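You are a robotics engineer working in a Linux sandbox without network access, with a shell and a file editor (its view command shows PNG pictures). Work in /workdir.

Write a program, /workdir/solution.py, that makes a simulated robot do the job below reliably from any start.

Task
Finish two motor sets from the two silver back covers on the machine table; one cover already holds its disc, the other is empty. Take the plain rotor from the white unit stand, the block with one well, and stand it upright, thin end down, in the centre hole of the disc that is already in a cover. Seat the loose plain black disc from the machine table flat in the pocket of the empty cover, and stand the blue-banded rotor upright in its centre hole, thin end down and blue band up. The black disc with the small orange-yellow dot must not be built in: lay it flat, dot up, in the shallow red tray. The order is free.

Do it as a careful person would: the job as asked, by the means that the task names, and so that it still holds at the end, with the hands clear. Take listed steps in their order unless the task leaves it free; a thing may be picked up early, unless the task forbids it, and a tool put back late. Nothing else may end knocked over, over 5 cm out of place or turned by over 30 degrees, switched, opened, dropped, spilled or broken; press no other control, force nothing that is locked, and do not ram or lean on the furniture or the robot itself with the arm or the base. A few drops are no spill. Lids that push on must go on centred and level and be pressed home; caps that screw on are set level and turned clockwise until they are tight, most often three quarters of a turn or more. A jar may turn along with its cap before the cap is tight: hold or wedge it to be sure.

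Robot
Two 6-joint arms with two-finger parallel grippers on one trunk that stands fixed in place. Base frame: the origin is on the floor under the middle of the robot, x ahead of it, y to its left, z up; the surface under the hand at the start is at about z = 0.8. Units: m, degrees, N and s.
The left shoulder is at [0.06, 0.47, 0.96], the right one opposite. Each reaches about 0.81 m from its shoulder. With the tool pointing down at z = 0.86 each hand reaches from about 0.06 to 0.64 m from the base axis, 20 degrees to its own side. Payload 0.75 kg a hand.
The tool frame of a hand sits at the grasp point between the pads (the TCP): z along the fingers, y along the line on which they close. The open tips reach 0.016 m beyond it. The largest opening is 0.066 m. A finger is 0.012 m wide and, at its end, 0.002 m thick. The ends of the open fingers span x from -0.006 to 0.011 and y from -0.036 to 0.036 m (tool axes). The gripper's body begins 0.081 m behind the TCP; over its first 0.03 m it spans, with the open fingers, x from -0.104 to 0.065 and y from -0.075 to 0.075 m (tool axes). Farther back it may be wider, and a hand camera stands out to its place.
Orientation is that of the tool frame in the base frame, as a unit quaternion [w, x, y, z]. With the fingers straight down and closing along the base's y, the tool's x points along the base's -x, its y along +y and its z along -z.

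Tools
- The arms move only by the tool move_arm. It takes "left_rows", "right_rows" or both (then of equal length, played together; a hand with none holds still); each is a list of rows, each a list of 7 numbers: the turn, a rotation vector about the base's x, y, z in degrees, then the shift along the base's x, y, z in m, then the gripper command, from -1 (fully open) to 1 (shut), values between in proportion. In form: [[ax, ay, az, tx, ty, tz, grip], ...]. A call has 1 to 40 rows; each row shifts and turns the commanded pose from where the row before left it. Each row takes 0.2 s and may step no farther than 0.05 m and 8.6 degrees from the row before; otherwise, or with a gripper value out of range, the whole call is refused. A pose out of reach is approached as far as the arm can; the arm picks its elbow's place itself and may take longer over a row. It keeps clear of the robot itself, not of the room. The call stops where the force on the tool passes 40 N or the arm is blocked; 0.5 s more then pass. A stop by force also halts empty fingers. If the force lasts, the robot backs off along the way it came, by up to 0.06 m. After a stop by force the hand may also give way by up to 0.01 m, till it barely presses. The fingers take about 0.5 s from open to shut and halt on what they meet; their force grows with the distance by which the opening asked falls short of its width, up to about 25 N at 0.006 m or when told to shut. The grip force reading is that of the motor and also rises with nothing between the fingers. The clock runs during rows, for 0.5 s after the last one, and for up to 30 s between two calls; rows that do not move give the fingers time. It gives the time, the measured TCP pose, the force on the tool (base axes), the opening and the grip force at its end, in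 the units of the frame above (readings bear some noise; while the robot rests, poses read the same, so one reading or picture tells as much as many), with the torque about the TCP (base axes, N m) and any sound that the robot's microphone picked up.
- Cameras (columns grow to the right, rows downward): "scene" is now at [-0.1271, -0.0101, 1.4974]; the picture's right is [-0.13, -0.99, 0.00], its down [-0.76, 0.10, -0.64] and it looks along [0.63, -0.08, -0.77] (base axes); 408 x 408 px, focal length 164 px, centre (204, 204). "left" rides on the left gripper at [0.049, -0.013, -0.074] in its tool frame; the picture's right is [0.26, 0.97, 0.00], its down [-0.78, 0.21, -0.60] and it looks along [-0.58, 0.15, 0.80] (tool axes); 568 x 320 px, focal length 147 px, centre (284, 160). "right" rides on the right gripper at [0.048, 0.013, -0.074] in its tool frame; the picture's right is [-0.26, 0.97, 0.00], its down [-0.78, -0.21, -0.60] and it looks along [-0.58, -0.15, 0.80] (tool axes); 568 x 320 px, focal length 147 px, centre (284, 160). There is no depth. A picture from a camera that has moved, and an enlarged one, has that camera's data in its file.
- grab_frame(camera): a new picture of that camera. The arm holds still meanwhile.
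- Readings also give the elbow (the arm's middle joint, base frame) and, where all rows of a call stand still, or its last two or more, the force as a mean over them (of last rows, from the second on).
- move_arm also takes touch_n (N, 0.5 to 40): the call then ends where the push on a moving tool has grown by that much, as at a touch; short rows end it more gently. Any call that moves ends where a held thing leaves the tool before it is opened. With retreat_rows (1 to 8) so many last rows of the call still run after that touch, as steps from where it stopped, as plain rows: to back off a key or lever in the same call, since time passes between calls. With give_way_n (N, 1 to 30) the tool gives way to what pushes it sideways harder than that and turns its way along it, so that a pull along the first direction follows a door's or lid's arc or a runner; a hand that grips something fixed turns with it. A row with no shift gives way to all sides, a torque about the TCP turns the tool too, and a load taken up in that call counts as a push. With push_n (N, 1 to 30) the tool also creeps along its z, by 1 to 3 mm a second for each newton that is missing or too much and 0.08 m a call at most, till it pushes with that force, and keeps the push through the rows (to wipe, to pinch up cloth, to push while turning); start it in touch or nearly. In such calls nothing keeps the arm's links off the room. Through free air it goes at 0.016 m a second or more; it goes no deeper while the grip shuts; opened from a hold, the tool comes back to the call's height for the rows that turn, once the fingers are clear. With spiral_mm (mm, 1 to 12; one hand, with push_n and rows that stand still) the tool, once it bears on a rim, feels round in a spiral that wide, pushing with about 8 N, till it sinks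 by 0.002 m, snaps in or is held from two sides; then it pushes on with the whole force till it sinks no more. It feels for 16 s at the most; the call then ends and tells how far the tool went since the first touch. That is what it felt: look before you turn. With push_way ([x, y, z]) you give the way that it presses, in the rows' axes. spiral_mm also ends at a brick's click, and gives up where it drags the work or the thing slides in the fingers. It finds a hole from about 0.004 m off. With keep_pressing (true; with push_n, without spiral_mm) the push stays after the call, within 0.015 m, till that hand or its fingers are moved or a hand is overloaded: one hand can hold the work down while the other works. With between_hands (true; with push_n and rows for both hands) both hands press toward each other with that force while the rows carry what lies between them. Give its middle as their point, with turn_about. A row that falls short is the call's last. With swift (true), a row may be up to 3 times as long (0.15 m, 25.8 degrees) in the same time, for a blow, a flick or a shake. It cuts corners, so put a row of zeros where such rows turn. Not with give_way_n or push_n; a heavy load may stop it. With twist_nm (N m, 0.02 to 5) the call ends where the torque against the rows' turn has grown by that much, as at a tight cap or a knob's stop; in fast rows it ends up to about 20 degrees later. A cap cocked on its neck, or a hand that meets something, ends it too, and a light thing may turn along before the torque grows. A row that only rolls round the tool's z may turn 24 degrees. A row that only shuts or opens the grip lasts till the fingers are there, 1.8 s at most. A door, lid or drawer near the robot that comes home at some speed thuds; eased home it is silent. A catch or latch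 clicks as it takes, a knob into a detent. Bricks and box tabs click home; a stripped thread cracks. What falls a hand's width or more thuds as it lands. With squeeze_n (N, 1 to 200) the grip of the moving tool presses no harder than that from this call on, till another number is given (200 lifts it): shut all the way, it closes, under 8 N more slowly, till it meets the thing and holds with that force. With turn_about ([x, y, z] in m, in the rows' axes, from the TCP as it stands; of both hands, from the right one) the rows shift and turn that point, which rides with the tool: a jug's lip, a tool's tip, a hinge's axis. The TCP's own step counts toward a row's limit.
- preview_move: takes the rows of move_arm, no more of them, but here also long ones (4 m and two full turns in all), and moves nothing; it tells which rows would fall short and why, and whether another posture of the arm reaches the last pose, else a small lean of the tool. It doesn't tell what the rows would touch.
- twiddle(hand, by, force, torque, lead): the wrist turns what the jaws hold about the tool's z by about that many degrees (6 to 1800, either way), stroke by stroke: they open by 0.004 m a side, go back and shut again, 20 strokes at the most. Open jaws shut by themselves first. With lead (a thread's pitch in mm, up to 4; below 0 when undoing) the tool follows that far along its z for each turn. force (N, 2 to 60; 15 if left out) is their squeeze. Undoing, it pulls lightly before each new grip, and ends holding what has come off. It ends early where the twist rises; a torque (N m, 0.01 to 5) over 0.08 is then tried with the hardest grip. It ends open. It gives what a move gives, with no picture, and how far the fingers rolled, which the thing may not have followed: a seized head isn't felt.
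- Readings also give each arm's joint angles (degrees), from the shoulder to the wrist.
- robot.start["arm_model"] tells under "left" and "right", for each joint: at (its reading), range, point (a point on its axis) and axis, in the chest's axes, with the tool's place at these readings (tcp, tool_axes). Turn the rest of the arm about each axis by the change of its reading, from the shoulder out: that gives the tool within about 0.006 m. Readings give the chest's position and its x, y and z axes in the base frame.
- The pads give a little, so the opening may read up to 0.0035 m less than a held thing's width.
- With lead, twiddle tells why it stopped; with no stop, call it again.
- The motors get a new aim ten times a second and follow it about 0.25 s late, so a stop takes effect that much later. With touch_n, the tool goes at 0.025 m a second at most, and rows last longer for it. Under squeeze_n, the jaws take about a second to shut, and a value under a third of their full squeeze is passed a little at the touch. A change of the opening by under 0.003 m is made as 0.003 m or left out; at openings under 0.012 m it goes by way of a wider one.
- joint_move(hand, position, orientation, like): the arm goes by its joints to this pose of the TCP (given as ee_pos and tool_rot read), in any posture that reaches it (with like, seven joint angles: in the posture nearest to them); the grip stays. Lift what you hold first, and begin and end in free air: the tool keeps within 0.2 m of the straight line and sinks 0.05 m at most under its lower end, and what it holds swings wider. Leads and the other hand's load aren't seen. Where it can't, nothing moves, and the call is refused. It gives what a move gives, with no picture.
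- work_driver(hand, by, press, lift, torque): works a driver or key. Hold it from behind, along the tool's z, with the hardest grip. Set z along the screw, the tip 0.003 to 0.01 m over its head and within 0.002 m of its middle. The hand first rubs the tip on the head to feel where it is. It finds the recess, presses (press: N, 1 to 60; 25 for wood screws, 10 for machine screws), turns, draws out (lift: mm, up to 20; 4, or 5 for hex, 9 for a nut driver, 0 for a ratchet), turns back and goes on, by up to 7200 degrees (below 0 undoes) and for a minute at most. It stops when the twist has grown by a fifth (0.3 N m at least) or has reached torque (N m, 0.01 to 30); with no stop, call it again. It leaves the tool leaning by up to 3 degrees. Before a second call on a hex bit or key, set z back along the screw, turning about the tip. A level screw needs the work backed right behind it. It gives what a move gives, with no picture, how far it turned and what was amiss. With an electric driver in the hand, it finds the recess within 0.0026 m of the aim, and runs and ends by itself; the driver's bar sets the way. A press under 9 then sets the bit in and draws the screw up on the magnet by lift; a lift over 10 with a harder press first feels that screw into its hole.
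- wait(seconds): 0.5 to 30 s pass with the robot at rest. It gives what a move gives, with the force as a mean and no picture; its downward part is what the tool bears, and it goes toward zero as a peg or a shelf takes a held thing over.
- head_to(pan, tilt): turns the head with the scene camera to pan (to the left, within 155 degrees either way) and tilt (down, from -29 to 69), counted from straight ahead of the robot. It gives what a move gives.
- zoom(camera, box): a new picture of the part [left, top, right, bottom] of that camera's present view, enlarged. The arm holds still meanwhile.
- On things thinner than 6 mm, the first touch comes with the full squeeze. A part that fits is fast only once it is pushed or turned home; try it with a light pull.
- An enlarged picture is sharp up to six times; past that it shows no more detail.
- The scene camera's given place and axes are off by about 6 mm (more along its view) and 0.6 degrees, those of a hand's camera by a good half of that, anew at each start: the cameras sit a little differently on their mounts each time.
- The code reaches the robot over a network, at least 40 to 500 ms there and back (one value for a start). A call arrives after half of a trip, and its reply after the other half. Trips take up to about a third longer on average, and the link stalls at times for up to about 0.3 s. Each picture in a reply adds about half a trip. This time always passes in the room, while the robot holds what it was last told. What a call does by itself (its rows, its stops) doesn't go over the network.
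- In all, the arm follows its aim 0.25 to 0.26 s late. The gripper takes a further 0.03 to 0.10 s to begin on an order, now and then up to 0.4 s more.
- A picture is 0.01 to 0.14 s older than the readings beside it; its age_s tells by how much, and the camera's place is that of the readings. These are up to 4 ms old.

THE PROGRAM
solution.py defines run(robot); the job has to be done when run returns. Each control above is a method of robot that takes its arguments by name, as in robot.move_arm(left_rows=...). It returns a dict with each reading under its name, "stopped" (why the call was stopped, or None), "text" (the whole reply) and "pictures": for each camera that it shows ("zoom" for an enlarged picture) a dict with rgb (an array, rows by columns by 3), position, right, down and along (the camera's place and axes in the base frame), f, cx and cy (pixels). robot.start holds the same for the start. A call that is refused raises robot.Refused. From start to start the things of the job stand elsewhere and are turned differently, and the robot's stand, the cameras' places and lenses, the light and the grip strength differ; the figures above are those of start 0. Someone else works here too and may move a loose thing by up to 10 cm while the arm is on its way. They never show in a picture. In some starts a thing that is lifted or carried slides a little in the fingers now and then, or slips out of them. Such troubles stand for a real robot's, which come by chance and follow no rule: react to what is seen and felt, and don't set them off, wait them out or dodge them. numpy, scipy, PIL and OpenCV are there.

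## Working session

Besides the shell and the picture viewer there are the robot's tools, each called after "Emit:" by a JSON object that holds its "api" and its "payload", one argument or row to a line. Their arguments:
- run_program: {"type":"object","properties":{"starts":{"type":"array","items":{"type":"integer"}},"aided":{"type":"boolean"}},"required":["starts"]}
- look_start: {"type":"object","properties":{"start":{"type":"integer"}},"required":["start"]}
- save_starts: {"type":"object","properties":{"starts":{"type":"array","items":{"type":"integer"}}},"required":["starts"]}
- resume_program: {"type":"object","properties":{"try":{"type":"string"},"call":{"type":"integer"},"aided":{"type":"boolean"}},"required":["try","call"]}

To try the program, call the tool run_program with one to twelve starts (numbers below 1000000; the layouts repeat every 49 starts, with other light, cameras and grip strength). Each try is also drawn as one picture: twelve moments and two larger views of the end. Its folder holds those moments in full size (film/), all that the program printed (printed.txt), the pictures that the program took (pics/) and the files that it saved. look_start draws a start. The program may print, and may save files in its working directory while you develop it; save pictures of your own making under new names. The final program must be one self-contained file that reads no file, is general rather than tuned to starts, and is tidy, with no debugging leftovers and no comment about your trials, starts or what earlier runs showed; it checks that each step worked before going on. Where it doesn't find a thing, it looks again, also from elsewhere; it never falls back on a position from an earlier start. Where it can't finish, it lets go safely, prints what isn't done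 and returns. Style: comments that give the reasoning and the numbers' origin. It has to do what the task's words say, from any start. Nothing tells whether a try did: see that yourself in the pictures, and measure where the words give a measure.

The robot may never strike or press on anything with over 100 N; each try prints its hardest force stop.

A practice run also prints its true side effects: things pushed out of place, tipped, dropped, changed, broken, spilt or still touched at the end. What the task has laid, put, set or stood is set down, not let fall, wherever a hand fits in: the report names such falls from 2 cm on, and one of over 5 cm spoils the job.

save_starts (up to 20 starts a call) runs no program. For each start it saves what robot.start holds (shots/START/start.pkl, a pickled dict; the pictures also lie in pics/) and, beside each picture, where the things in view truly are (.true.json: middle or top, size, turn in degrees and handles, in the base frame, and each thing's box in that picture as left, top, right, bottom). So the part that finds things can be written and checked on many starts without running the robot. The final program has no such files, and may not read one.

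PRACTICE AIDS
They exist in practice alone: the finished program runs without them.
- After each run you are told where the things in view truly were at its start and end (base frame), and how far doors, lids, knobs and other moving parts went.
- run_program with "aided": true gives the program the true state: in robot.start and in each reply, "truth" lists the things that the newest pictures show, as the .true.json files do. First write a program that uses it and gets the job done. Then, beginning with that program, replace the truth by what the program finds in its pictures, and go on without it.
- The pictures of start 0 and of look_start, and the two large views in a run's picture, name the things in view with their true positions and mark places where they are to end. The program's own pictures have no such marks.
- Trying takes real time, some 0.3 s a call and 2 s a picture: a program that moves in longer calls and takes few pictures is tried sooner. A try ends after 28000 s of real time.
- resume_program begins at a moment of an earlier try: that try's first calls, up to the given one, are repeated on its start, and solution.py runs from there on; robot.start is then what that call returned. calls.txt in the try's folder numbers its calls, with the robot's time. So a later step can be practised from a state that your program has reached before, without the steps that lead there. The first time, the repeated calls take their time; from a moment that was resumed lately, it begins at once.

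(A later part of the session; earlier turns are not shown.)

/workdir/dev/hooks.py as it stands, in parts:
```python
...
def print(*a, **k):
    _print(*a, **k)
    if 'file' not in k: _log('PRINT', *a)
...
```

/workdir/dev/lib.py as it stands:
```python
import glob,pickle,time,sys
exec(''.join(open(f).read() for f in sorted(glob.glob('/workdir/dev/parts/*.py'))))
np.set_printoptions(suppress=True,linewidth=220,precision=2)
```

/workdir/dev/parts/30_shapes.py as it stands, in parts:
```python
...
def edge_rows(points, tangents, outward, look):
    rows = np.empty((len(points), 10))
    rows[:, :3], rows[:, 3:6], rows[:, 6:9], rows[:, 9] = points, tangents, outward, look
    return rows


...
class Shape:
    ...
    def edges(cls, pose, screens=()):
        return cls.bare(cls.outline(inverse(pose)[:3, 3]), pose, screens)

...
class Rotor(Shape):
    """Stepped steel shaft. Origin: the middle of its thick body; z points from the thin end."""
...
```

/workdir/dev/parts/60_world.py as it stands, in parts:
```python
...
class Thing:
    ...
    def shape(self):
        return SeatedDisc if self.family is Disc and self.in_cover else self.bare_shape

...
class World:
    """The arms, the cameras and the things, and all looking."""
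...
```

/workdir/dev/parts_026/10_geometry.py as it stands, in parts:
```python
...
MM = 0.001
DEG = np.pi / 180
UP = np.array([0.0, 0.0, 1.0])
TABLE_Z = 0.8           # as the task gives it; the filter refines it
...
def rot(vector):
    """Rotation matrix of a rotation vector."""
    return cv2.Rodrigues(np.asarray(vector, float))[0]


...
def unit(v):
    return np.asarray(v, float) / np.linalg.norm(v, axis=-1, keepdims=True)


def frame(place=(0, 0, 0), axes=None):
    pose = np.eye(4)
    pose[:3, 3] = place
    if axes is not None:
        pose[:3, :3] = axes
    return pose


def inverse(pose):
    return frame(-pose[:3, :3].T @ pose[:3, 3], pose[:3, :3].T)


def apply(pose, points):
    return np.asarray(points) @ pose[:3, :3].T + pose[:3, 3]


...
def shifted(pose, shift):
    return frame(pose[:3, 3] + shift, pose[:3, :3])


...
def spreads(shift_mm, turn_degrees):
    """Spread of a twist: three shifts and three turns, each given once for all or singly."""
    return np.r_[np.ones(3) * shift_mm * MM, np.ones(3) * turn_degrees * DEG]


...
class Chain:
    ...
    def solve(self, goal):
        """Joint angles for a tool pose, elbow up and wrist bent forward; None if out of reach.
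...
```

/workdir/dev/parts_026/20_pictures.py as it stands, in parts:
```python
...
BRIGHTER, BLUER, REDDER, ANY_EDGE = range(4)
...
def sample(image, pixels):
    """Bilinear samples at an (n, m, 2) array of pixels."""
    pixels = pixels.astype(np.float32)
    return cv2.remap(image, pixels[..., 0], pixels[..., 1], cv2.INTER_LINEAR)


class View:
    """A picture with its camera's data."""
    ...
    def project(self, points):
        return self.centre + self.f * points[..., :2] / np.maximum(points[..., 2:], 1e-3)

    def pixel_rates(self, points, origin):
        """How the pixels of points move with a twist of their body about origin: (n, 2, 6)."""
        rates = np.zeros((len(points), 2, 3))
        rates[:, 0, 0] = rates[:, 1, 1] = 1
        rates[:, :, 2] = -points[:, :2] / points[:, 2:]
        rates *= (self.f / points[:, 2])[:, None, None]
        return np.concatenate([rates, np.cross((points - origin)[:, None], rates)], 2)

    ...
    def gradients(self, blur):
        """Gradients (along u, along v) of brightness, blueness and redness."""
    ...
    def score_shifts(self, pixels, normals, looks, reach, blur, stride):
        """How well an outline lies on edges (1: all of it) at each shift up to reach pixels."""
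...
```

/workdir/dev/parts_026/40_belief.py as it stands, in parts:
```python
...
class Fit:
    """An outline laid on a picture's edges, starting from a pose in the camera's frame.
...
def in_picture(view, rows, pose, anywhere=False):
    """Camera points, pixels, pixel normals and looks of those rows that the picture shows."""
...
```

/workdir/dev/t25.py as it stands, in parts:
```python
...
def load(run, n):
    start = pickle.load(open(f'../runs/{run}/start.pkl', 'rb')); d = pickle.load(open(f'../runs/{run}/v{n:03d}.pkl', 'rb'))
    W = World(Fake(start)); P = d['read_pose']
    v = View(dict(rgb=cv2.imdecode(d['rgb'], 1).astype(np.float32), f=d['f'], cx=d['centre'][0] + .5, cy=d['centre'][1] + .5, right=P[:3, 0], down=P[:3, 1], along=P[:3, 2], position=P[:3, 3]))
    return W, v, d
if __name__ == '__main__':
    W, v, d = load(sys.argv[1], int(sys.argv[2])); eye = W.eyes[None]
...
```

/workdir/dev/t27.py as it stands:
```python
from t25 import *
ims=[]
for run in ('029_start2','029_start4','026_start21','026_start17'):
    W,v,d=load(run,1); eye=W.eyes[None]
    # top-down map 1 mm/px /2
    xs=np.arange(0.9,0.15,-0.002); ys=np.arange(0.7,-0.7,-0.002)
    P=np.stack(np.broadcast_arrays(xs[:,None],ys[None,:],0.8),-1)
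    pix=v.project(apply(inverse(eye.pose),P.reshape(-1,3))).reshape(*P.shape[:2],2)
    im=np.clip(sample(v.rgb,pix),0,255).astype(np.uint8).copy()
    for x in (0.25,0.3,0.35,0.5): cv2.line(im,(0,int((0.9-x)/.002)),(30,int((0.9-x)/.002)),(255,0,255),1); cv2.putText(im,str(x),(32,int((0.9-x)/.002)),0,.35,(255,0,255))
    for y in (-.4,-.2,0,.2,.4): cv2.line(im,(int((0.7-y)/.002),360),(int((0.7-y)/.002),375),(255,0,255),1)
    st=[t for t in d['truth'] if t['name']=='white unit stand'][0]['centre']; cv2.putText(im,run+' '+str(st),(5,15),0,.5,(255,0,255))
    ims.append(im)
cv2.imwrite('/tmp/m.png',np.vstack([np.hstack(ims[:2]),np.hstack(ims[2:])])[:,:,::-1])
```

View /tmp/m.png

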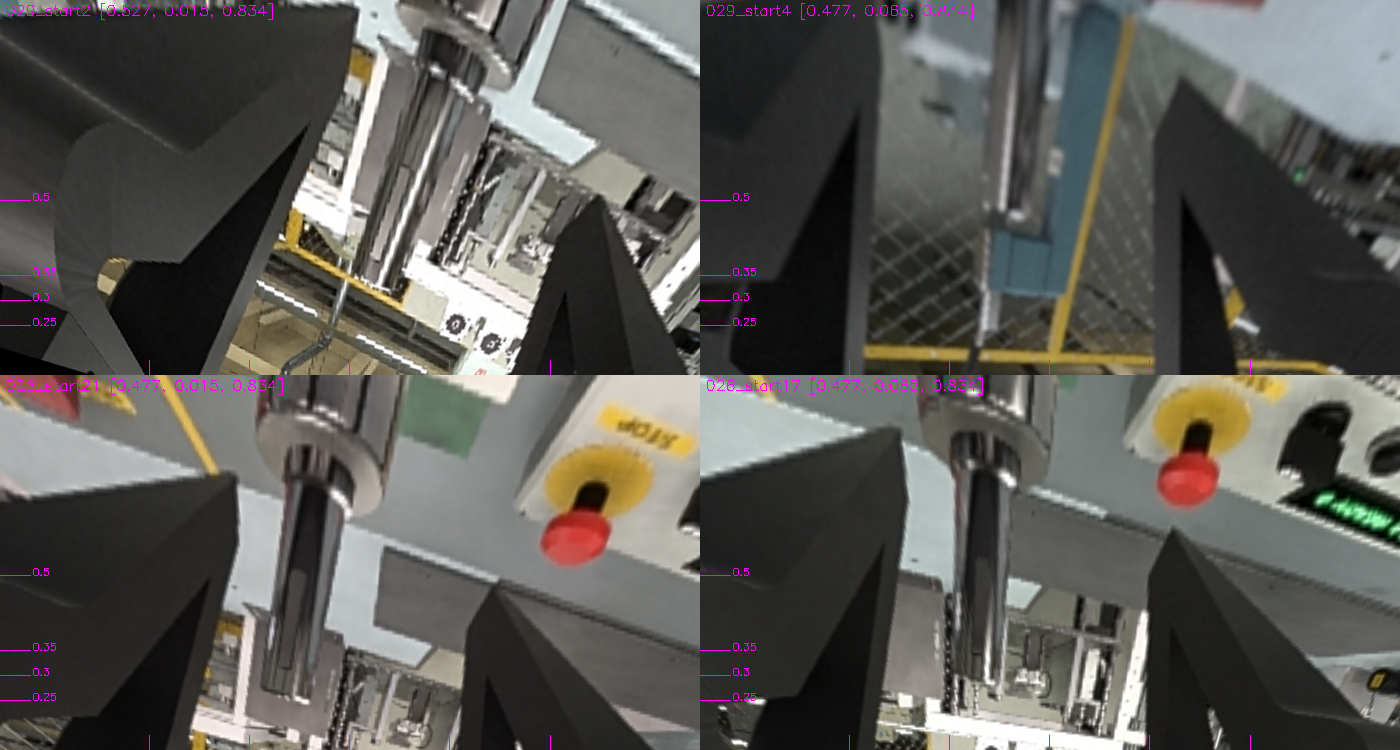

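```bash
cd /workdir/dev; cat >> t25.py <<'EOF'
def scenes(run):
    out = []
    for f in sorted(glob.glob(f'../runs/{run}/v*.pkl')):
        d = pickle.load(open(f, 'rb'))
        if d['eye'] == 'scene' and len(d['rgb']) > 1.2e6: out.append(int(f[-7:-4]))
    return out
EOF
python - <<'EOF'
import re
s=open('/workdir/dev/t27.py').read().replace("load(run,1)","load(run,scenes(run)[0])")
open('/workdir/dev/t27.py','w').write(s)
EOF
python t27.py; grep -n "pickle.dump(dict" hooks.py | cut -c1-100
```

```text
45:        pickle.dump(dict(rgb=cv2.imencode('.png', np.clip(view.rgb, 0, 255).astype(np.uint8))[1],Traceback (most recent call last):
  File "/workdir/dev/t27.py", line 4, in <module>
    W,v,d=load(run,scenes(run)[0]); eye=W.eyes[None]
                   ~~~~~~~~~~~^^^
IndexError: list index out of range
```

View /tmp/m.png

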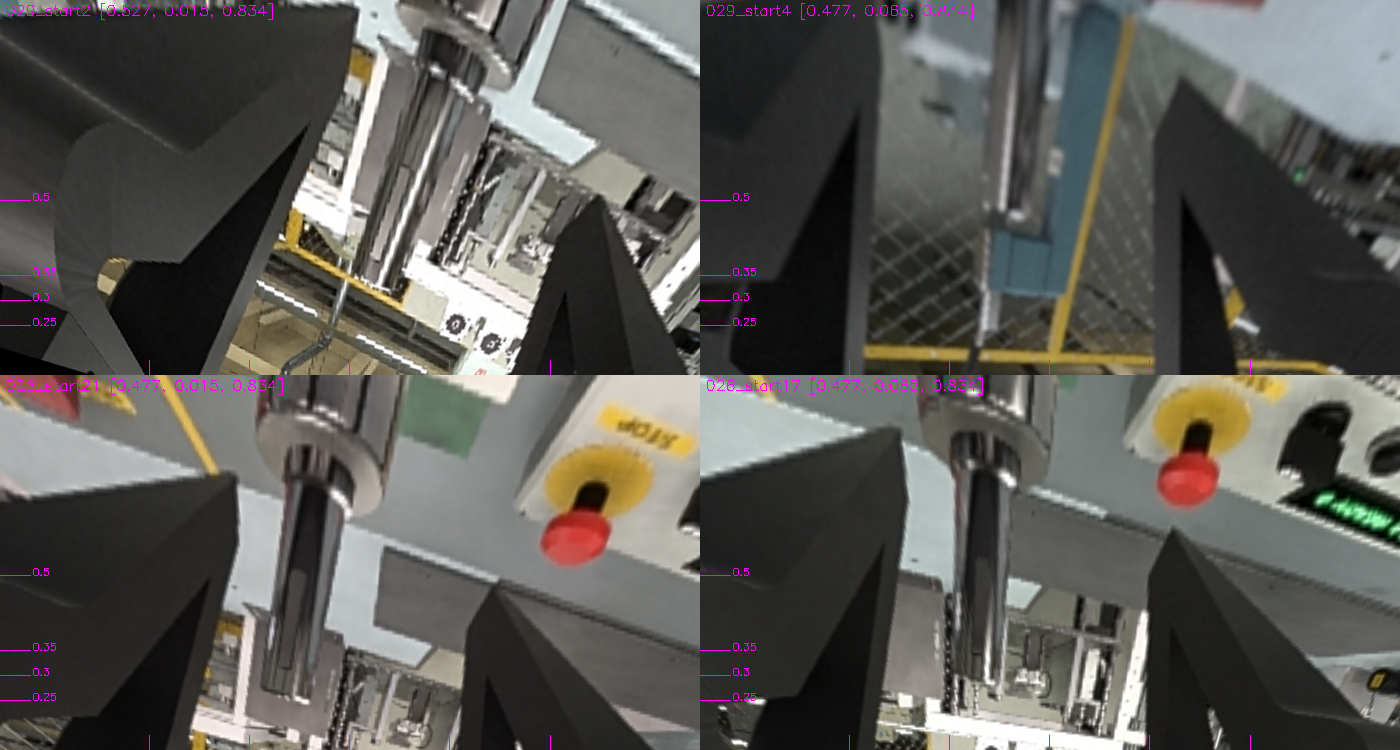

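```bash
cd /workdir/dev; sed -i "s/and len(d\['rgb'\]) > 1.2e6/and len(d['hidden']) > 408 * 408 \/ 8 * 2/" t25.py; python t27.py; python -c "
from t25 import *
for r in ('029_start1','029_start2','029_start3','029_start4'): print(scenes(r))
W,v,d=load('029_start1',scenes('029_start1')[0]); print(v.size,v.f)"
```

```text
[8, 23, 38, 54, 69, 85, 102, 110]
[10, 26, 87, 93, 100, 133, 140, 147, 154, 161]
[10, 20, 31, 45, 59, 72, 84, 92, 181]
[8, 23, 35, 51, 65, 72, 87, 119, 142, 172, 177, 179, 184, 186, 191, 193, 198, 200, 205, 207, 212, 214, 219, 221, 226]
[1632  816] 1050.6
```

View /tmp/m.png

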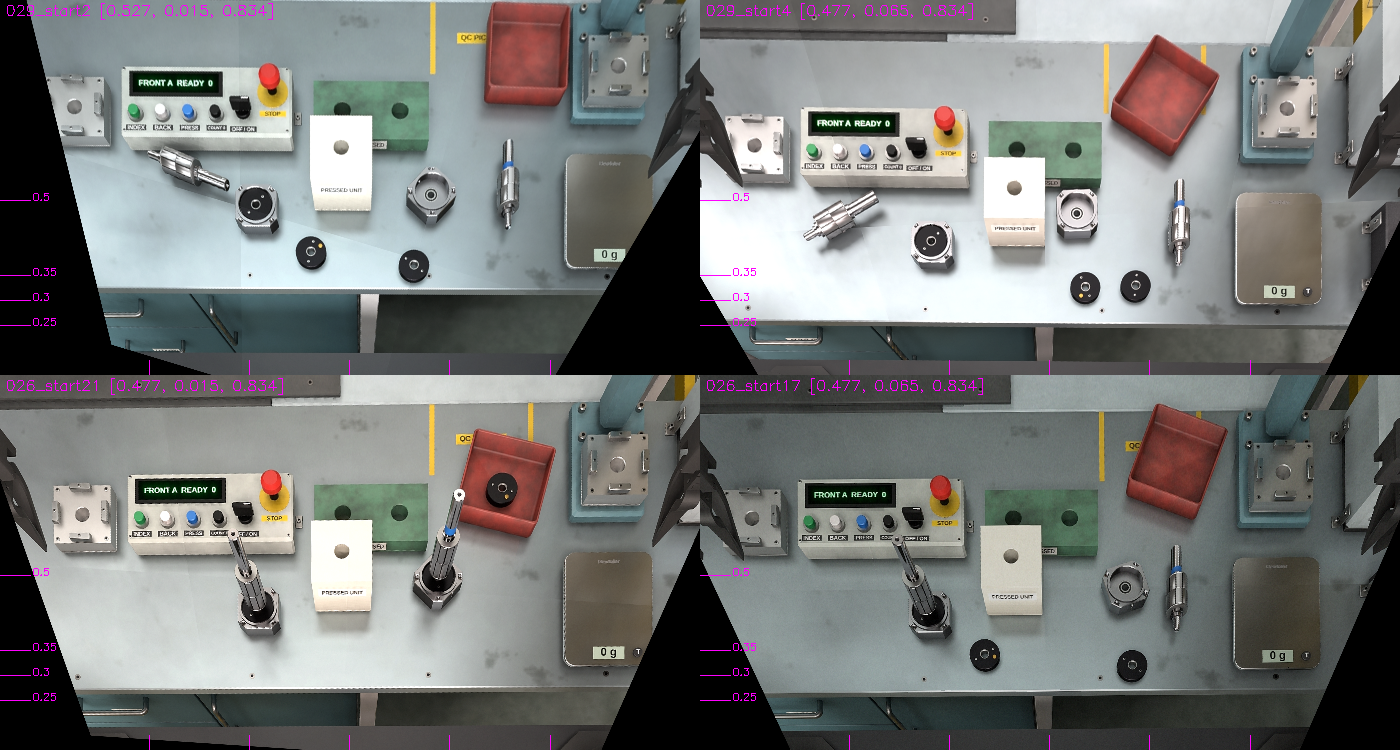

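```bash
cd /workdir/dev; cat > t28.py <<'EOF'
# collect panoramas with lying rotors
from t25 import *
out=[]
for run in ['028_start20','029_start1','029_start2','029_start3','029_start4']:
    seen=[]
    for n in scenes(run):
        d=pickle.load(open(f'../runs/{run}/v{n:03d}.pkl','rb'))
        R=[t for t in d['truth'] if 'rotor' in t['name']]
        key=str([(t['centre']) for t in R])
        if key in seen: continue
        seen.append(key); out.append((run,n)); print(run,n,[(t['name'][:4],t['centre'],t.get('turn'),t.get('tilt')) for t in R])
pickle.dump(out,open('/tmp/panos.pkl','wb'))
print(R[0])
EOF
python t28.py
```

```text
028_start20 11 [('roto', [0.373, 0.072, 0.82], None, 91), ('blue', [0.455, -0.253, 0.82], None, 90)]
029_start1 8 [('roto', [0.331, -0.251, 0.82], None, 90), ('blue', [0.455, -0.302, 0.82], None, 90)]
029_start1 23 [('roto', [0.331, -0.251, 0.82], None, 90), ('blue', [0.431, -0.336, 0.82], None, 90)]
029_start1 38 [('roto', [0.331, -0.251, 0.82], None, 90), ('blue', [0.47, -0.296, 0.82], None, 90)]
029_start1 54 [('roto', [0.36, -0.06, 0.82], None, 90), ('blue', [0.47, -0.296, 0.82], None, 90)]
029_start1 69 [('roto', [0.36, -0.06, 0.82], None, 90), ('blue', [0.451, -0.335, 0.82], None, 90)]
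029_start1 85 [('roto', [0.443, -0.198, 0.82], None, 90), ('blue', [0.451, -0.335, 0.82], None, 90)]
029_start1 102 [('roto', [0.443, -0.198, 0.82], None, 90), ('blue', [0.391, -0.075, 0.82], None, 90)]
029_start2 10 [('roto', [0.532, 0.309, 0.82], None, 90), ('blue', [0.505, -0.303, 0.82], None, 90)]
029_start2 26 [('roto', [0.532, 0.309, 0.82], None, 90), ('blue', [0.329, -0.193, 0.82], None, 90)]
029_start2 87 [('roto', [0.465, 0.179, 0.88], None, 0), ('blue', [0.329, -0.193, 0.82], None, 90)]
029_start2 133 [('roto', [0.465, 0.179, 0.88], None, 0), ('blue', [0.493, -0.147, 0.88], None, 0)]
029_start3 10 [('roto', [0.332, -0.06, 0.82], None, 90), ('blue', [0.455, -0.302, 0.82], None, 90)]
029_start3 20 [('roto', [0.332, -0.06, 0.82], None, 90), ('blue', [0.44, -0.367, 0.82], None, 90)]
029_start3 45 [('roto', [0.332, -0.06, 0.82], None, 90), ('blue', [0.428, -0.327, 0.82], None, 90)]
029_start3 59 [('roto', [0.435, 0.341, 0.82], None, 90), ('blue', [0.428, -0.327, 0.82], None, 90)]
029_start3 72 [('roto', [0.435, 0.341, 0.82], None, 90), ('blue', [0.53, -0.261, 0.82], None, 90)]
029_start3 84 [('roto', [0.435, 0.341, 0.82], None, 90), ('blue', [0.463, -0.283, 0.82], None, 90)]
029_start3 181 [('roto', [0.417, 0.18, 0.88], None, 0), ('blue', [0.448, -0.104, 0.88], None, 0)]
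029_start4 8 [('roto', [0.461, 0.407, 0.82], None, 90), ('blue', [0.455, -0.253, 0.82], None, 90)]
029_start4 23 [('roto', [0.461, 0.407, 0.82], None, 90), ('blue', [0.395, -0.119, 0.82], None, 90)]
029_start4 35 [('roto', [0.195, 0.43, 0.02], None, 90), ('blue', [0.395, -0.119, 0.82], None, 90)]
029_start4 51 [('roto', [0.195, 0.43, 0.02], None, 90), ('blue', [0.33, 0.174, 0.82], None, 90)]
029_start4 65 [('roto', [0.195, 0.43, 0.02], None, 90), ('blue', [0.404, 0.407, 0.82], None, 90)]
029_start4 142 [('roto', [0.195, 0.43, 0.02], None, 90), ('blue', [0.411, 0.404, 0.82], None, 90)]
029_start4 172 [('roto', [0.195, 0.43, 0.02], None, 90), ('blue', [0.479, -0.054, 0.88], None, 0)]
{'name': 'rotor', 'centre': [0.195, 0.43, 0.02], 'size': [0.04, 0.04, 0.16], 'yaw': 113.0, 'tilt': 90, 'foot_top_z': [-0.008, 0.048]}
```

```bash
cd /workdir/dev; cat > t29.py <<'EOF'
from t25 import *
def from_above(view, camera, low, high, pixel):
    """A camera at the same place that looks straight down."""
    f = (camera[2, 3] - TABLE_Z) / pixel
    size = ((high - low) / pixel).astype(int)
    centre = (camera[:2, 3] - low) / pixel
    axes = np.diag([1., -1, -1]); centre[1] = size[1] - centre[1]
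    u, v = np.meshgrid(np.arange(size[0]), np.arange(size[1]))
    rays = np.stack([u + .5 - centre[0], v + .5 - centre[1], 0 * u + f], -1) @ axes.T @ camera[:3, :3]
    rgb = sample(view.rgb, view.project(rays))
    top = View(dict(rgb=rgb, f=f, cx=centre[0], cy=centre[1], right=axes[:, 0], down=axes[:, 1], along=axes[:, 2], position=camera[:3, 3]))
    top.level = view.level
    return top
def sweep2(top, shape, cell, dyaw, blur, stride, sub=2):
    camera, found = top.read_pose, []
    cells = np.array(list(itertools.product(np.arange(0.22 + cell / 2, 0.82, cell), np.arange(-0.54 + cell / 2, 0.54, cell), [0])))
    for c, yaw in itertools.product(cells, np.arange(0, 360, dyaw) * DEG):
        pose = inverse(camera) @ frame(c, rot(yaw * UP)) @ shape.resting
        _, pixels, normals, looks = in_picture(top, shape.edges(pose)[::sub], pose, anywhere=True)
        per = top.f / pose[2, 3]
        scores, shifts = top.score_shifts(pixels, normals, looks, (cell / 2 + .005) * per, blur, stride)
        best = np.unravel_index(scores.argmax(), scores.shape)
        found.append((scores[best], camera @ shifted(pose, np.r_[shifts[best] / per, 0])))
    distinct = []
    for s, pose in sorted(found, key=lambda e: -e[0]):
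        if len(distinct) < 30 and all(np.linalg.norm((pose - o)[:3, 3]) > 0.02 for _, o in distinct): distinct.append((s, pose))
    return distinct
if __name__ == '__main__':
    panos = pickle.load(open('/tmp/panos.pkl', 'rb')); pixel, cell, dyaw, blur, stride = [float(a) for a in sys.argv[1:6]]
    for run, n in [panos[i] for i in (0, 1, 4, 7, 9, 13, 16, 20, 22, 23)]:
        W, v, d = load(run, n); t = time.time()
        top = from_above(v, v.read_pose, np.array([.15, -.65]), np.array([.9, .65]), pixel * MM)
        L = sweep2(top, Rotor, cell, dyaw, blur, int(stride))
        T = [np.array(x['centre']) for x in d['truth'] if 'rotor' in x['name'] and x['tilt'] > 80 and x['centre'][2] > .5]
        hit = lambda p, c: np.linalg.norm(apply(p, .013 * UP) - c) < .02
        near = lambda p: any(np.linalg.norm(apply(p, .013 * UP) - c) < .08 for c in T)
        print(run, n, [next(((i, round(float(s), 2)) for i, (s, p) in enumerate(L) if hit(p, c)), None) for c in T], 'clutter', [round(float(s), 2) for s, p in L if not near(p)][:3], '%.1fs' % (time.time() - t))
    cv2.imwrite('/tmp/m.png', np.clip(top.rgb, 0, 255)[:, :, ::-1].astype(np.uint8))
EOF
(python t29.py 1 0.18 5 2 2 > /tmp/a.txt &  python t29.py 1 0.18 4 1.4 2 > /tmp/b.txt; wait); cat /tmp/a.txt; echo; cat /tmp/b.txt
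```

```text
028_start20 11 [(8, 0.36), (0, 0.56)] clutter [0.44, 0.43, 0.42] 3.4s
029_start1 8 [(4, 0.43), (0, 0.54)] clutter [0.5, 0.48, 0.47] 3.1s
029_start1 54 [(3, 0.43), (5, 0.39)] clutter [0.49, 0.49, 0.44] 3.3s
029_start1 102 [(0, 0.62), (18, 0.33)] clutter [0.49, 0.48, 0.44] 3.6s
029_start2 26 [(1, 0.58), (0, 0.6)] clutter [0.45, 0.42, 0.4] 3.4s
029_start3 20 [(1, 0.46), (0, 0.47)] clutter [0.45, 0.42, 0.4] 3.5s
029_start3 72 [None, (26, 0.32)] clutter [0.46, 0.41, 0.39] 3.3s
029_start4 23 [(5, 0.37), (0, 0.52)] clutter [0.45, 0.43, 0.38] 3.0s
029_start4 51 [(1, 0.44)] clutter [0.45, 0.42, 0.4] 3.0s
029_start4 65 [(0, 0.67)] clutter [0.45, 0.41, 0.4] 3.0s

028_start20 11 [(4, 0.4), (0, 0.55)] clutter [0.43, 0.41, 0.36] 4.1s
029_start1 8 [(5, 0.4), (1, 0.48)] clutter [0.49, 0.46, 0.43] 4.1s
029_start1 54 [(2, 0.44), (6, 0.39)] clutter [0.5, 0.45, 0.43] 4.4s
029_start1 102 [(0, 0.6), (9, 0.37)] clutter [0.49, 0.46, 0.43] 4.1s
029_start2 26 [(0, 0.62), (1, 0.6)] clutter [0.42, 0.4, 0.36] 4.3s
029_start3 20 [(2, 0.44), (0, 0.47)] clutter [0.45, 0.4, 0.36] 3.9s
029_start3 72 [None, None] clutter [0.46, 0.38, 0.36] 3.7s
029_start4 23 [(3, 0.4), (0, 0.54)] clutter [0.44, 0.43, 0.39] 3.6s
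029_start4 51 [(0, 0.5)] clutter [0.44, 0.42, 0.39] 3.7s
029_start4 65 [(0, 0.69)] clutter [0.44, 0.42, 0.39] 3.7s
```

```bash
cd /workdir/dev; cat > t30.py <<'EOF'
from t29 import *
panos = pickle.load(open('/tmp/panos.pkl', 'rb')); ims=[]
for run, n in [panos[i] for i in (0, 1, 4, 7, 16, 20)]:
    W, v, d = load(run, n)
    top = from_above(v, v.read_pose, np.array([.15, -.65]), np.array([.9, .65]), .5*MM)
    for x in d['truth']:
        if 'rotor' in x['name'] and x['tilt'] > 80 and x['centre'][2] > .5:
            u,w=top.project(apply(inverse(top.read_pose),x['centre'])).astype(int)
            im=np.pad(np.clip(top.rgb*top.level,0,255).astype(np.uint8),((200,200),(200,200),(0,0)))[w:w+400,u:u+400].copy()
            cv2.putText(im,'%s %d yaw %s'%(run[4:],n,x['yaw']),(5,15),0,.5,(255,0,255)); ims.append(im)
cv2.imwrite('/tmp/m.png', np.vstack([np.hstack(ims[i:i+4]) for i in (0,4,8)])[:, :, ::-1])
EOF
python t30.py
```

```text
(no output)
```

View /tmp/m.png

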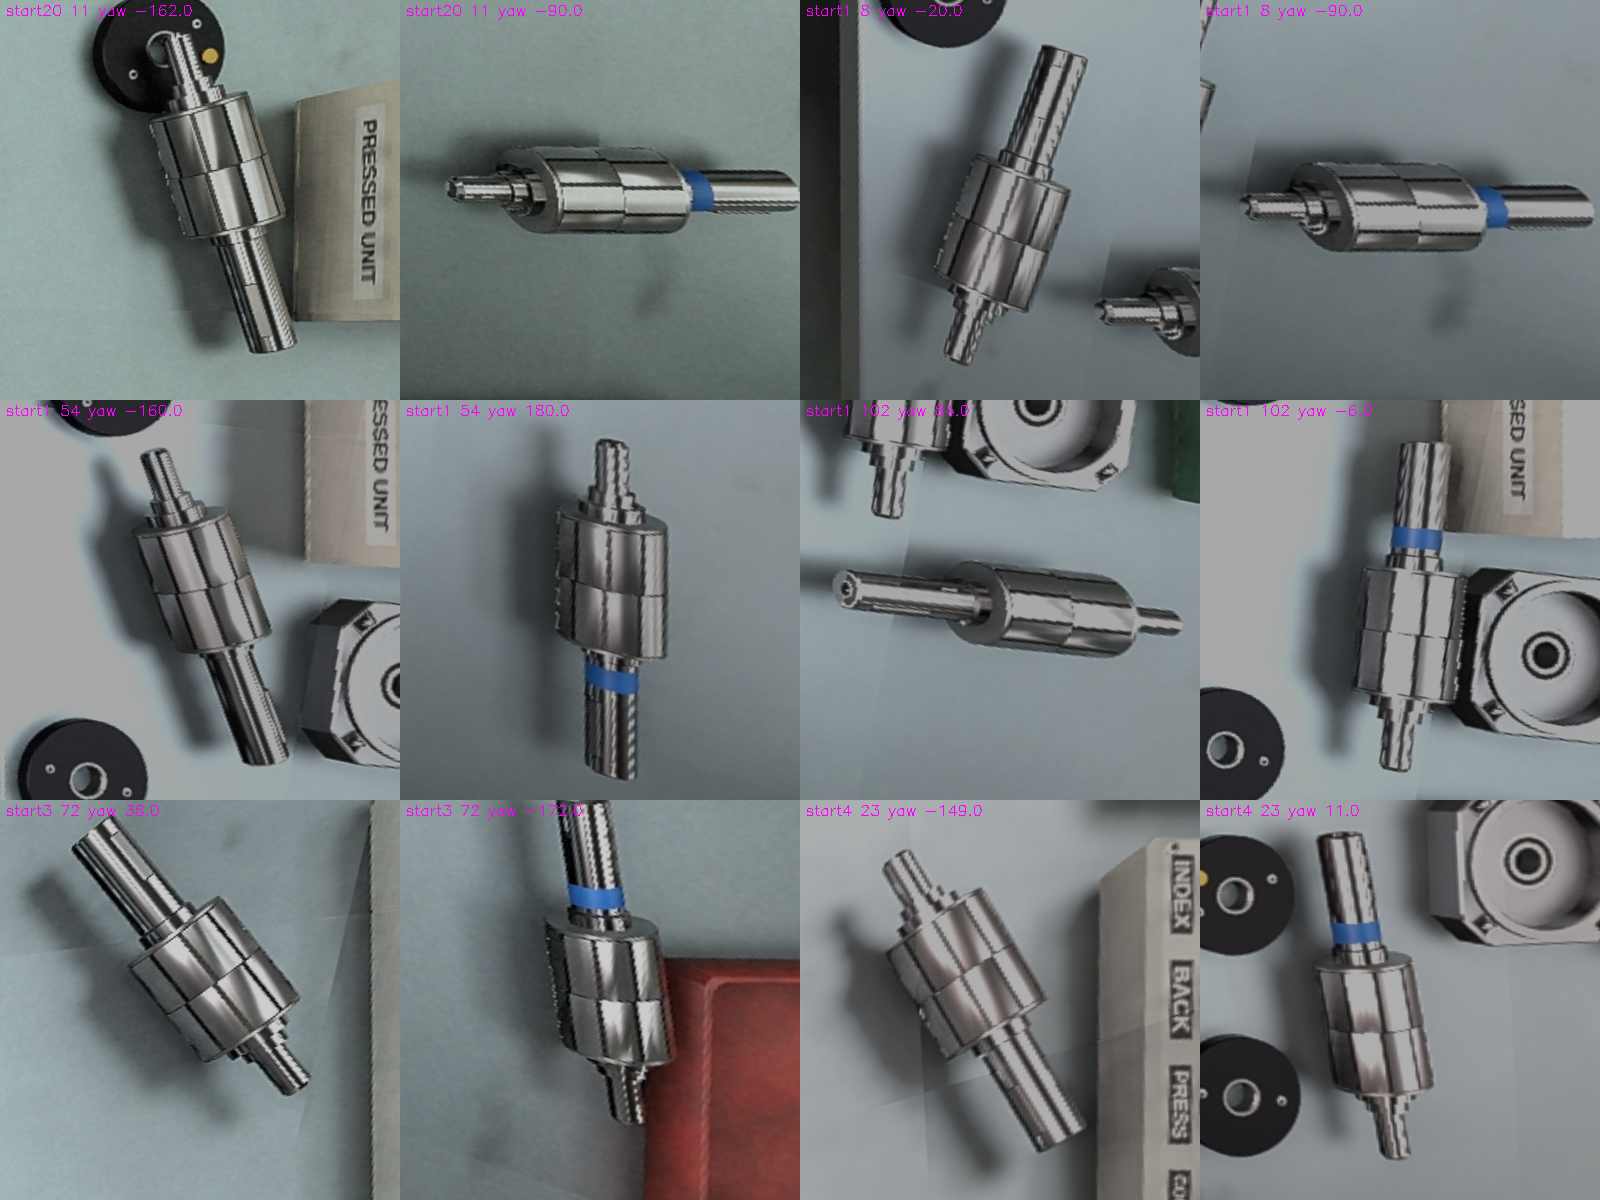

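```bash
cd /workdir/dev; cat > t31.py <<'EOF'
from t25 import *
def sketch(eye, halo):
    side = unit(np.cross(UP, eye))
    heights = np.arange(-79, 106, 8) * MM
    wide = np.array([max([r for b, t, r in Rotor.cylinders if b <= h < t], default=0) for h in heights])
    inside = [(s * r * side + h * UP) for h, r in zip(heights, wide) if r for s in (np.linspace(-.9, .9, 5) if r > .015 else (-.8, 0, .8))]
    outside = [(s * (r + 7 * MM) * side + h * UP) for h, r in zip(heights, wide) if r < .015 for s in ((-1, 1) if r else (-1, 0, 1))]
    rows = [edge_rows(np.array(inside), UP, side, ANY_EDGE)]
    if halo: rows.append(edge_rows(np.array(outside), side, UP, ANY_EDGE))
    return np.vstack(rows)
def sweep3(W, view, eye, shape, dyaw, blur, halo):
    camera, found = eye.pose, []
    for cell, yaw in itertools.product(W.CELLS, np.arange(0, 360, dyaw) * DEG):
        pose = inverse(camera) @ frame(cell, rot(yaw * UP)) @ shape.resting
        rows = sketch(inverse(pose)[:3, 3], halo)
        if halo == 2: rows = np.vstack([rows[::2], shape.edges(pose)[::3]])
        _, pixels, normals, looks = in_picture(view, rows, pose, anywhere=True)
        per_metre = view.f / pose[2, 3]
        scores, shifts = view.score_shifts(pixels, normals, looks, 0.07 * per_metre, blur, 3)
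        best = np.unravel_index(scores.argmax(), scores.shape)
        rates = view.pixel_rates(pose[None, :3, 3], pose[:3, 3])[0, :, :3] @ camera[:2, :3].T
        found.append((scores[best], shifted(camera @ pose, np.r_[np.linalg.solve(rates, shifts[best]), 0])))
    distinct = []
    for s, pose in sorted(found, key=lambda e: -e[0]):
        if len(distinct) < 30 and all(np.linalg.norm((pose - o)[:3, 3] + .05 * (pose - o)[:3, 2]) > 0.02 for _, o in distinct): distinct.append((s, pose))
    return distinct
if __name__ == '__main__':
    panos = pickle.load(open('/tmp/panos.pkl', 'rb')); dyaw, blur, halo = [float(a) for a in sys.argv[1:4]]
    for run, n in [panos[i] for i in (0, 1, 4, 7, 9, 13, 16, 20, 22, 23)]:
        W, v, d = load(run, n); t = time.time()
        L = sweep3(W, v, W.eyes[None], Rotor, dyaw, blur, halo)
        T = [np.array(x['centre']) for x in d['truth'] if 'rotor' in x['name'] and x['tilt'] > 80 and x['centre'][2] > .5]
        hit = lambda p, c: np.linalg.norm(apply(p, .013 * UP) - c) < .02
        near = lambda p: any(np.linalg.norm(apply(p, .013 * UP) - c) < .08 for c in T)
        print(run, n, [next(((i, round(float(s), 2)) for i, (s, p) in enumerate(L) if hit(p, c)), None) for c in T], 'clutter', [round(float(s), 2) for s, p in L if not near(p)][:3], '%.1fs' % (time.time() - t))
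EOF
(python t31.py 7.5 1.2 1 > /tmp/a.txt &  python t31.py 7.5 1.2 2 > /tmp/b.txt; wait); cat /tmp/a.txt; echo; cat /tmp/b.txt
```

```text
028_start20 11 [(0, 0.43), (5, 0.4)] clutter [0.41, 0.4, 0.4] 4.8s
029_start1 8 [(0, 0.48), (10, 0.37)] clutter [0.44, 0.42, 0.41] 4.4s
029_start1 54 [(0, 0.5), (1, 0.47)] clutter [0.44, 0.42, 0.42] 4.4s
029_start1 102 [(18, 0.36), (9, 0.38)] clutter [0.44, 0.42, 0.42] 4.3s
029_start2 26 [(11, 0.39), (10, 0.39)] clutter [0.44, 0.42, 0.41] 4.2s
029_start3 20 [(4, 0.42), None] clutter [0.45, 0.45, 0.43] 4.2s
029_start3 72 [(11, 0.38), None] clutter [0.47, 0.45, 0.44] 4.3s
029_start4 23 [(0, 0.47), None] clutter [0.45, 0.45, 0.43] 4.3s
029_start4 51 [(3, 0.41)] clutter [0.44, 0.44, 0.43] 4.2s
029_start4 65 [None] clutter [0.44, 0.44, 0.43] 4.2s

028_start20 11 [(2, 0.35), (0, 0.36)] clutter [0.35, 0.33, 0.33] 5.7s
029_start1 8 [(2, 0.38), (3, 0.37)] clutter [0.42, 0.38, 0.36] 5.2s
029_start1 54 [(1, 0.39), (3, 0.37)] clutter [0.42, 0.37, 0.37] 5.1s
029_start1 102 [(0, 0.42), (19, 0.28)] clutter [0.42, 0.38, 0.36] 5.1s
029_start2 26 [(1, 0.42), (0, 0.46)] clutter [0.37, 0.34, 0.33] 4.9s
029_start3 20 [(0, 0.46), (19, 0.29)] clutter [0.36, 0.34, 0.33] 5.1s
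029_start3 72 [(12, 0.3), None] clutter [0.38, 0.35, 0.34] 5.2s
029_start4 23 [(0, 0.42), None] clutter [0.39, 0.34, 0.32] 5.1s
029_start4 51 [(1, 0.36)] clutter [0.4, 0.34, 0.33] 5.2s
029_start4 65 [(0, 0.43)] clutter [0.4, 0.34, 0.33] 5.1s
```

```bash
cd /workdir/dev; cat > t32.py <<'EOF'
from t25 import *
CALM = 4; TH = float(sys.argv[3])
_field = View.field
def field(self, look, blur):
    if look == CALM and (look, blur) not in self._fields:
        du, dv = self.gradients(blur); size = (du ** 2 + dv ** 2).sum(2)
        self._fields[look, blur] = [-size / (size + TH ** 2)]
    return _field(self, look, blur)
View.field = field
def sketch(eye, mode):
    side = unit(np.cross(UP, eye))
    heights = np.arange(-79, 106, 8) * MM
    wide = np.array([max([r for b, t, r in Rotor.cylinders if b <= h < t], default=0) for h in heights])
    inside = [(s * r * side + h * UP) for h, r in zip(heights, wide) if r for s in (np.linspace(-.9, .9, 4) if r > .015 else (-.7, .7))]
    near = np.maximum(wide, np.maximum(np.roll(wide, 1), np.roll(wide, -1)))
    outside = [(s * (r + 7 * MM) * side + h * UP) for h, r in zip(heights, near) for s in (-1, 1)]
    return np.vstack([edge_rows(np.array(inside), UP, side, ANY_EDGE), edge_rows(np.array(outside), UP, side, CALM)])
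def sweep3(W, view, eye, shape, dyaw, blur, mode):
    camera, found = eye.pose, []
    for cell, yaw in itertools.product(W.CELLS, np.arange(0, 360, dyaw) * DEG):
        pose = inverse(camera) @ frame(cell, rot(yaw * UP)) @ shape.resting
        rows = sketch(inverse(pose)[:3, 3], mode)
        _, pixels, normals, looks = in_picture(view, rows, pose, anywhere=True)
        normals[looks == CALM] = 1, 0
        per_metre = view.f / pose[2, 3]
        scores, shifts = view.score_shifts(pixels, normals, looks, 0.07 * per_metre, blur, 3)
        best = np.unravel_index(scores.argmax(), scores.shape)
        rates = view.pixel_rates(pose[None, :3, 3], pose[:3, 3])[0, :, :3] @ camera[:2, :3].T
        found.append((scores[best], shifted(camera @ pose, np.r_[np.linalg.solve(rates, shifts[best]), 0])))
    distinct = []
    for s, pose in sorted(found, key=lambda e: -e[0]):
        if len(distinct) < 30 and all(np.linalg.norm((pose - o)[:3, 3] + .05 * (pose - o)[:3, 2]) > 0.02 for _, o in distinct): distinct.append((s, pose))
    return distinct
if __name__ == '__main__':
    panos = pickle.load(open('/tmp/panos.pkl', 'rb')); dyaw, blur = [float(a) for a in sys.argv[1:3]]
    for run, n in [panos[i] for i in (0, 1, 4, 7, 9, 13, 16, 20, 22, 23)]:
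        W, v, d = load(run, n); t = time.time()
        L = sweep3(W, v, W.eyes[None], Rotor, dyaw, blur, 0)
        T = [np.array(x['centre']) for x in d['truth'] if 'rotor' in x['name'] and x['tilt'] > 80 and x['centre'][2] > .5]
        hit = lambda p, c: np.linalg.norm(apply(p, .013 * UP) - c) < .02
        near = lambda p: any(np.linalg.norm(apply(p, .013 * UP) - c) < .08 for c in T)
        print(run, n, [next(((i, round(float(s), 2)) for i, (s, p) in enumerate(L) if hit(p, c)), None) for c in T], 'clutter', [round(float(s), 2) for s, p in L if not near(p)][:3], '%.1fs' % (time.time() - t))
EOF
(python t32.py 7.5 1.2 5 > /tmp/a.txt &  python t32.py 7.5 2.5 6 > /tmp/b.txt; wait); cat /tmp/a.txt; echo; cat /tmp/b.txt
```

```text
028_start20 11 [(15, 0.27), (11, 0.28)] clutter [0.32, 0.31, 0.31] 4.5s
029_start1 8 [(12, 0.29), None] clutter [0.32, 0.32, 0.32] 3.9s
029_start1 54 [(28, 0.24), (3, 0.32)] clutter [0.32, 0.32, 0.32] 4.0s
029_start1 102 [(15, 0.27), None] clutter [0.32, 0.32, 0.32] 4.2s
029_start2 26 [None, (21, 0.27)] clutter [0.31, 0.31, 0.31] 3.9s
029_start3 20 [(0, 0.33), None] clutter [0.31, 0.3, 0.3] 4.0s
029_start3 72 [(19, 0.26), (12, 0.28)] clutter [0.31, 0.31, 0.3] 4.1s
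029_start4 23 [(5, 0.3), None] clutter [0.32, 0.32, 0.32] 4.0s
029_start4 51 [(22, 0.24)] clutter [0.32, 0.32, 0.32] 3.8s
029_start4 65 [(10, 0.27)] clutter [0.32, 0.32, 0.32] 3.8s

028_start20 11 [None, None] clutter [0.35, 0.34, 0.34] 4.4s
029_start1 8 [None, None] clutter [0.36, 0.36, 0.36] 3.9s
029_start1 54 [None, None] clutter [0.36, 0.35, 0.35] 4.0s
029_start1 102 [None, None] clutter [0.35, 0.35, 0.35] 4.1s
029_start2 26 [None, None] clutter [0.33, 0.33, 0.33] 3.8s
029_start3 20 [None, None] clutter [0.34, 0.34, 0.33] 3.9s
029_start3 72 [(29, 0.25), None] clutter [0.33, 0.33, 0.33] 4.0s
029_start4 23 [(29, 0.25), None] clutter [0.34, 0.33, 0.32] 4.0s
029_start4 51 [None] clutter [0.34, 0.34, 0.34] 3.7s
029_start4 65 [None] clutter [0.34, 0.34, 0.34] 3.8s
```

```bash
cd /workdir/dev; cat > t33.py <<'EOF'
from t29 import *
def stage1(view, camera, shape, dyaw, blur, mode):
    found = []
    for cell, yaw in itertools.product(World.CELLS, np.arange(0, 360, dyaw) * DEG):
        pose = inverse(camera) @ frame(cell, rot(yaw * UP)) @ shape.resting
        rows = shape.edges(pose)
        if mode & 1:   # leave out rims that lie across the shiny body
            eye = inverse(pose)[:3, 3]; probe = rows[:, :3] + 0
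            keep = (np.abs(rows[:, 5]) > .5) | (np.abs(np.abs(rows[:, 2]) - .031) < 1e-4) | (np.abs(rows[:, 2]) > .06)
            rows = rows[keep]
        _, pixels, normals, looks = in_picture(view, rows[::2], pose, anywhere=True)
        per_metre = view.f / pose[2, 3]
        scores, shifts = view.score_shifts(pixels, normals, looks, 0.07 * per_metre, blur, 3)
        best = np.unravel_index(scores.argmax(), scores.shape)
        rates = view.pixel_rates(pose[None, :3, 3], pose[:3, 3])[0, :, :3] @ camera[:2, :3].T
        found.append((scores[best], shifted(camera @ pose, np.r_[np.linalg.solve(rates, shifts[best]), 0])))
    return sorted(found, key=lambda e: -e[0])
if __name__ == '__main__':
    panos = pickle.load(open('/tmp/panos.pkl', 'rb')); dyaw, blur, mode = [float(a) for a in sys.argv[1:4]]; mode = int(mode)
    for run, n in [panos[i] for i in (0, 1, 4, 7, 9, 13, 16, 20, 22, 23)]:
        W, v, d = load(run, n); t = time.time(); camera = v.read_pose
        if mode & 2: v = from_above(v, v.read_pose, np.array([.15, -.65]), np.array([.9, .65]), .85 * MM); camera = v.read_pose
        L = stage1(v, camera, Rotor, dyaw, blur, mode); t1 = time.time() - t
        T = [np.array(x['centre']) for x in d['truth'] if 'rotor' in x['name'] and x['tilt'] > 80 and x['centre'][2] > .5]
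        hit = lambda p, c: np.linalg.norm(apply(p, .013 * UP) - c) < .02
        near = lambda p: any(np.linalg.norm(apply(p, .013 * UP) - c) < .08 for c in T)
        A = np.kron(np.eye(2), camera[:3, :3].T); sp = A @ np.diag(spreads((8, 8, 6), (.6, .6, 6)) ** 2) @ A.T; F = []
        for i, (s, p) in enumerate(L[:400]):
            g = inverse(camera) @ p; f = Fit(v, Rotor.edges, g, g, sp, .03); F.append((f.support, i, camera @ f.pose))
        F.sort(key=lambda e: -e[0])
        print(run, n, [next(((i, round(float(s), 2)) for i, (s, p) in enumerate(L) if hit(p, c)), None) for c in T], [next(((k, i, round(float(s), 2)) for k, (s, i, p) in enumerate(F) if hit(p, c)), None) for c in T], 'clutter', [round(float(s), 2) for s, i, p in F if not near(p)][:3], '%.1fs %.1fs' % (t1, time.time() - t))
EOF
(python t33.py 7.5 2.5 1 > /tmp/a.txt &  python t33.py 5 2 3 > /tmp/b.txt; wait); cat /tmp/a.txt; echo; cat /tmp/b.txt
```

```text
028_start20 11 [(13, 0.49), (0, 0.57)] [(2, 13, 0.52), (0, 0, 0.63)] clutter [0.38, 0.37, 0.36] 3.4s 24.7s
029_start1 8 [(23, 0.48), (4, 0.53)] [(11, 396, 0.41), (0, 4, 0.66)] clutter [0.45, 0.43, 0.42] 4.2s 19.5s
029_start1 54 [(3, 0.56), (59, 0.45)] [(0, 3, 0.61), (1, 95, 0.6)] clutter [0.46, 0.44, 0.43] 5.2s 12.4s
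029_start1 102 [(0, 0.64), (42, 0.47)] [(0, 0, 0.73), (2, 42, 0.58)] clutter [0.45, 0.43, 0.43] 5.1s 21.5s
029_start2 26 [(0, 0.72), (1, 0.61)] [(0, 0, 0.71), (1, 1, 0.71)] clutter [0.39, 0.38, 0.36] 4.6s 10.6s
029_start3 20 [(0, 0.65), (58, 0.45)] [(0, 0, 0.7), (21, 58, 0.31)] clutter [0.37, 0.36, 0.35] 3.9s 64.1s
029_start3 72 [(12, 0.5), (6, 0.53)] [(0, 5, 0.68), (1, 2, 0.66)] clutter [0.38, 0.37, 0.36] 2.8s 27.5s
029_start4 23 [(0, 0.57), (44, 0.45)] [(0, 19, 0.61), (6, 154, 0.38)] clutter [0.42, 0.39, 0.38] 2.9s 33.7s
029_start4 51 [(0, 0.58)] [(0, 4, 0.64)] clutter [0.41, 0.39, 0.38] 3.8s 10.1s
029_start4 65 [(0, 0.68)] [(0, 0, 0.74)] clutter [0.41, 0.41, 0.39] 4.0s 31.1s

028_start20 11 [(11, 0.5), (0, 0.6)] [(2, 11, 0.48), (0, 0, 0.64)] clutter [0.36, 0.34, 0.34] 5.8s 26.9s
029_start1 8 [(1, 0.61), (2, 0.6)] [(3, 1, 0.65), (0, 5, 0.66)] clutter [0.47, 0.43, 0.43] 7.1s 21.4s
029_start1 54 [(2, 0.58), (7, 0.55)] [(0, 2, 0.63), (2, 62, 0.6)] clutter [0.44, 0.43, 0.43] 6.8s 13.6s
029_start1 102 [(0, 0.73), (33, 0.49)] [(0, 1, 0.7), (2, 33, 0.55)] clutter [0.46, 0.45, 0.44] 6.6s 21.2s
029_start2 26 [(2, 0.63), (0, 0.71)] [(2, 2, 0.69), (0, 0, 0.7)] clutter [0.39, 0.35, 0.33] 6.9s 67.0s
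029_start3 20 [(0, 0.66), (3, 0.55)] [(0, 1, 0.68), (2, 3, 0.52)] clutter [0.4, 0.39, 0.35] 5.6s 30.3s
029_start3 72 [(1, 0.56), (2, 0.55)] [(0, 0, 0.69), (2, 2, 0.59)] clutter [0.4, 0.4, 0.35] 5.4s 36.4s
029_start4 23 [(0, 0.67), (2, 0.6)] [(1, 0, 0.6), (0, 2, 0.62)] clutter [0.45, 0.45, 0.44] 6.3s 35.0s
029_start4 51 [(0, 0.6)] [(0, 2, 0.6)] clutter [0.45, 0.43, 0.41] 5.8s 8.1s
029_start4 65 [(0, 0.75)] [(0, 0, 0.76)] clutter [0.45, 0.43, 0.41] 4.5s 6.8s
```

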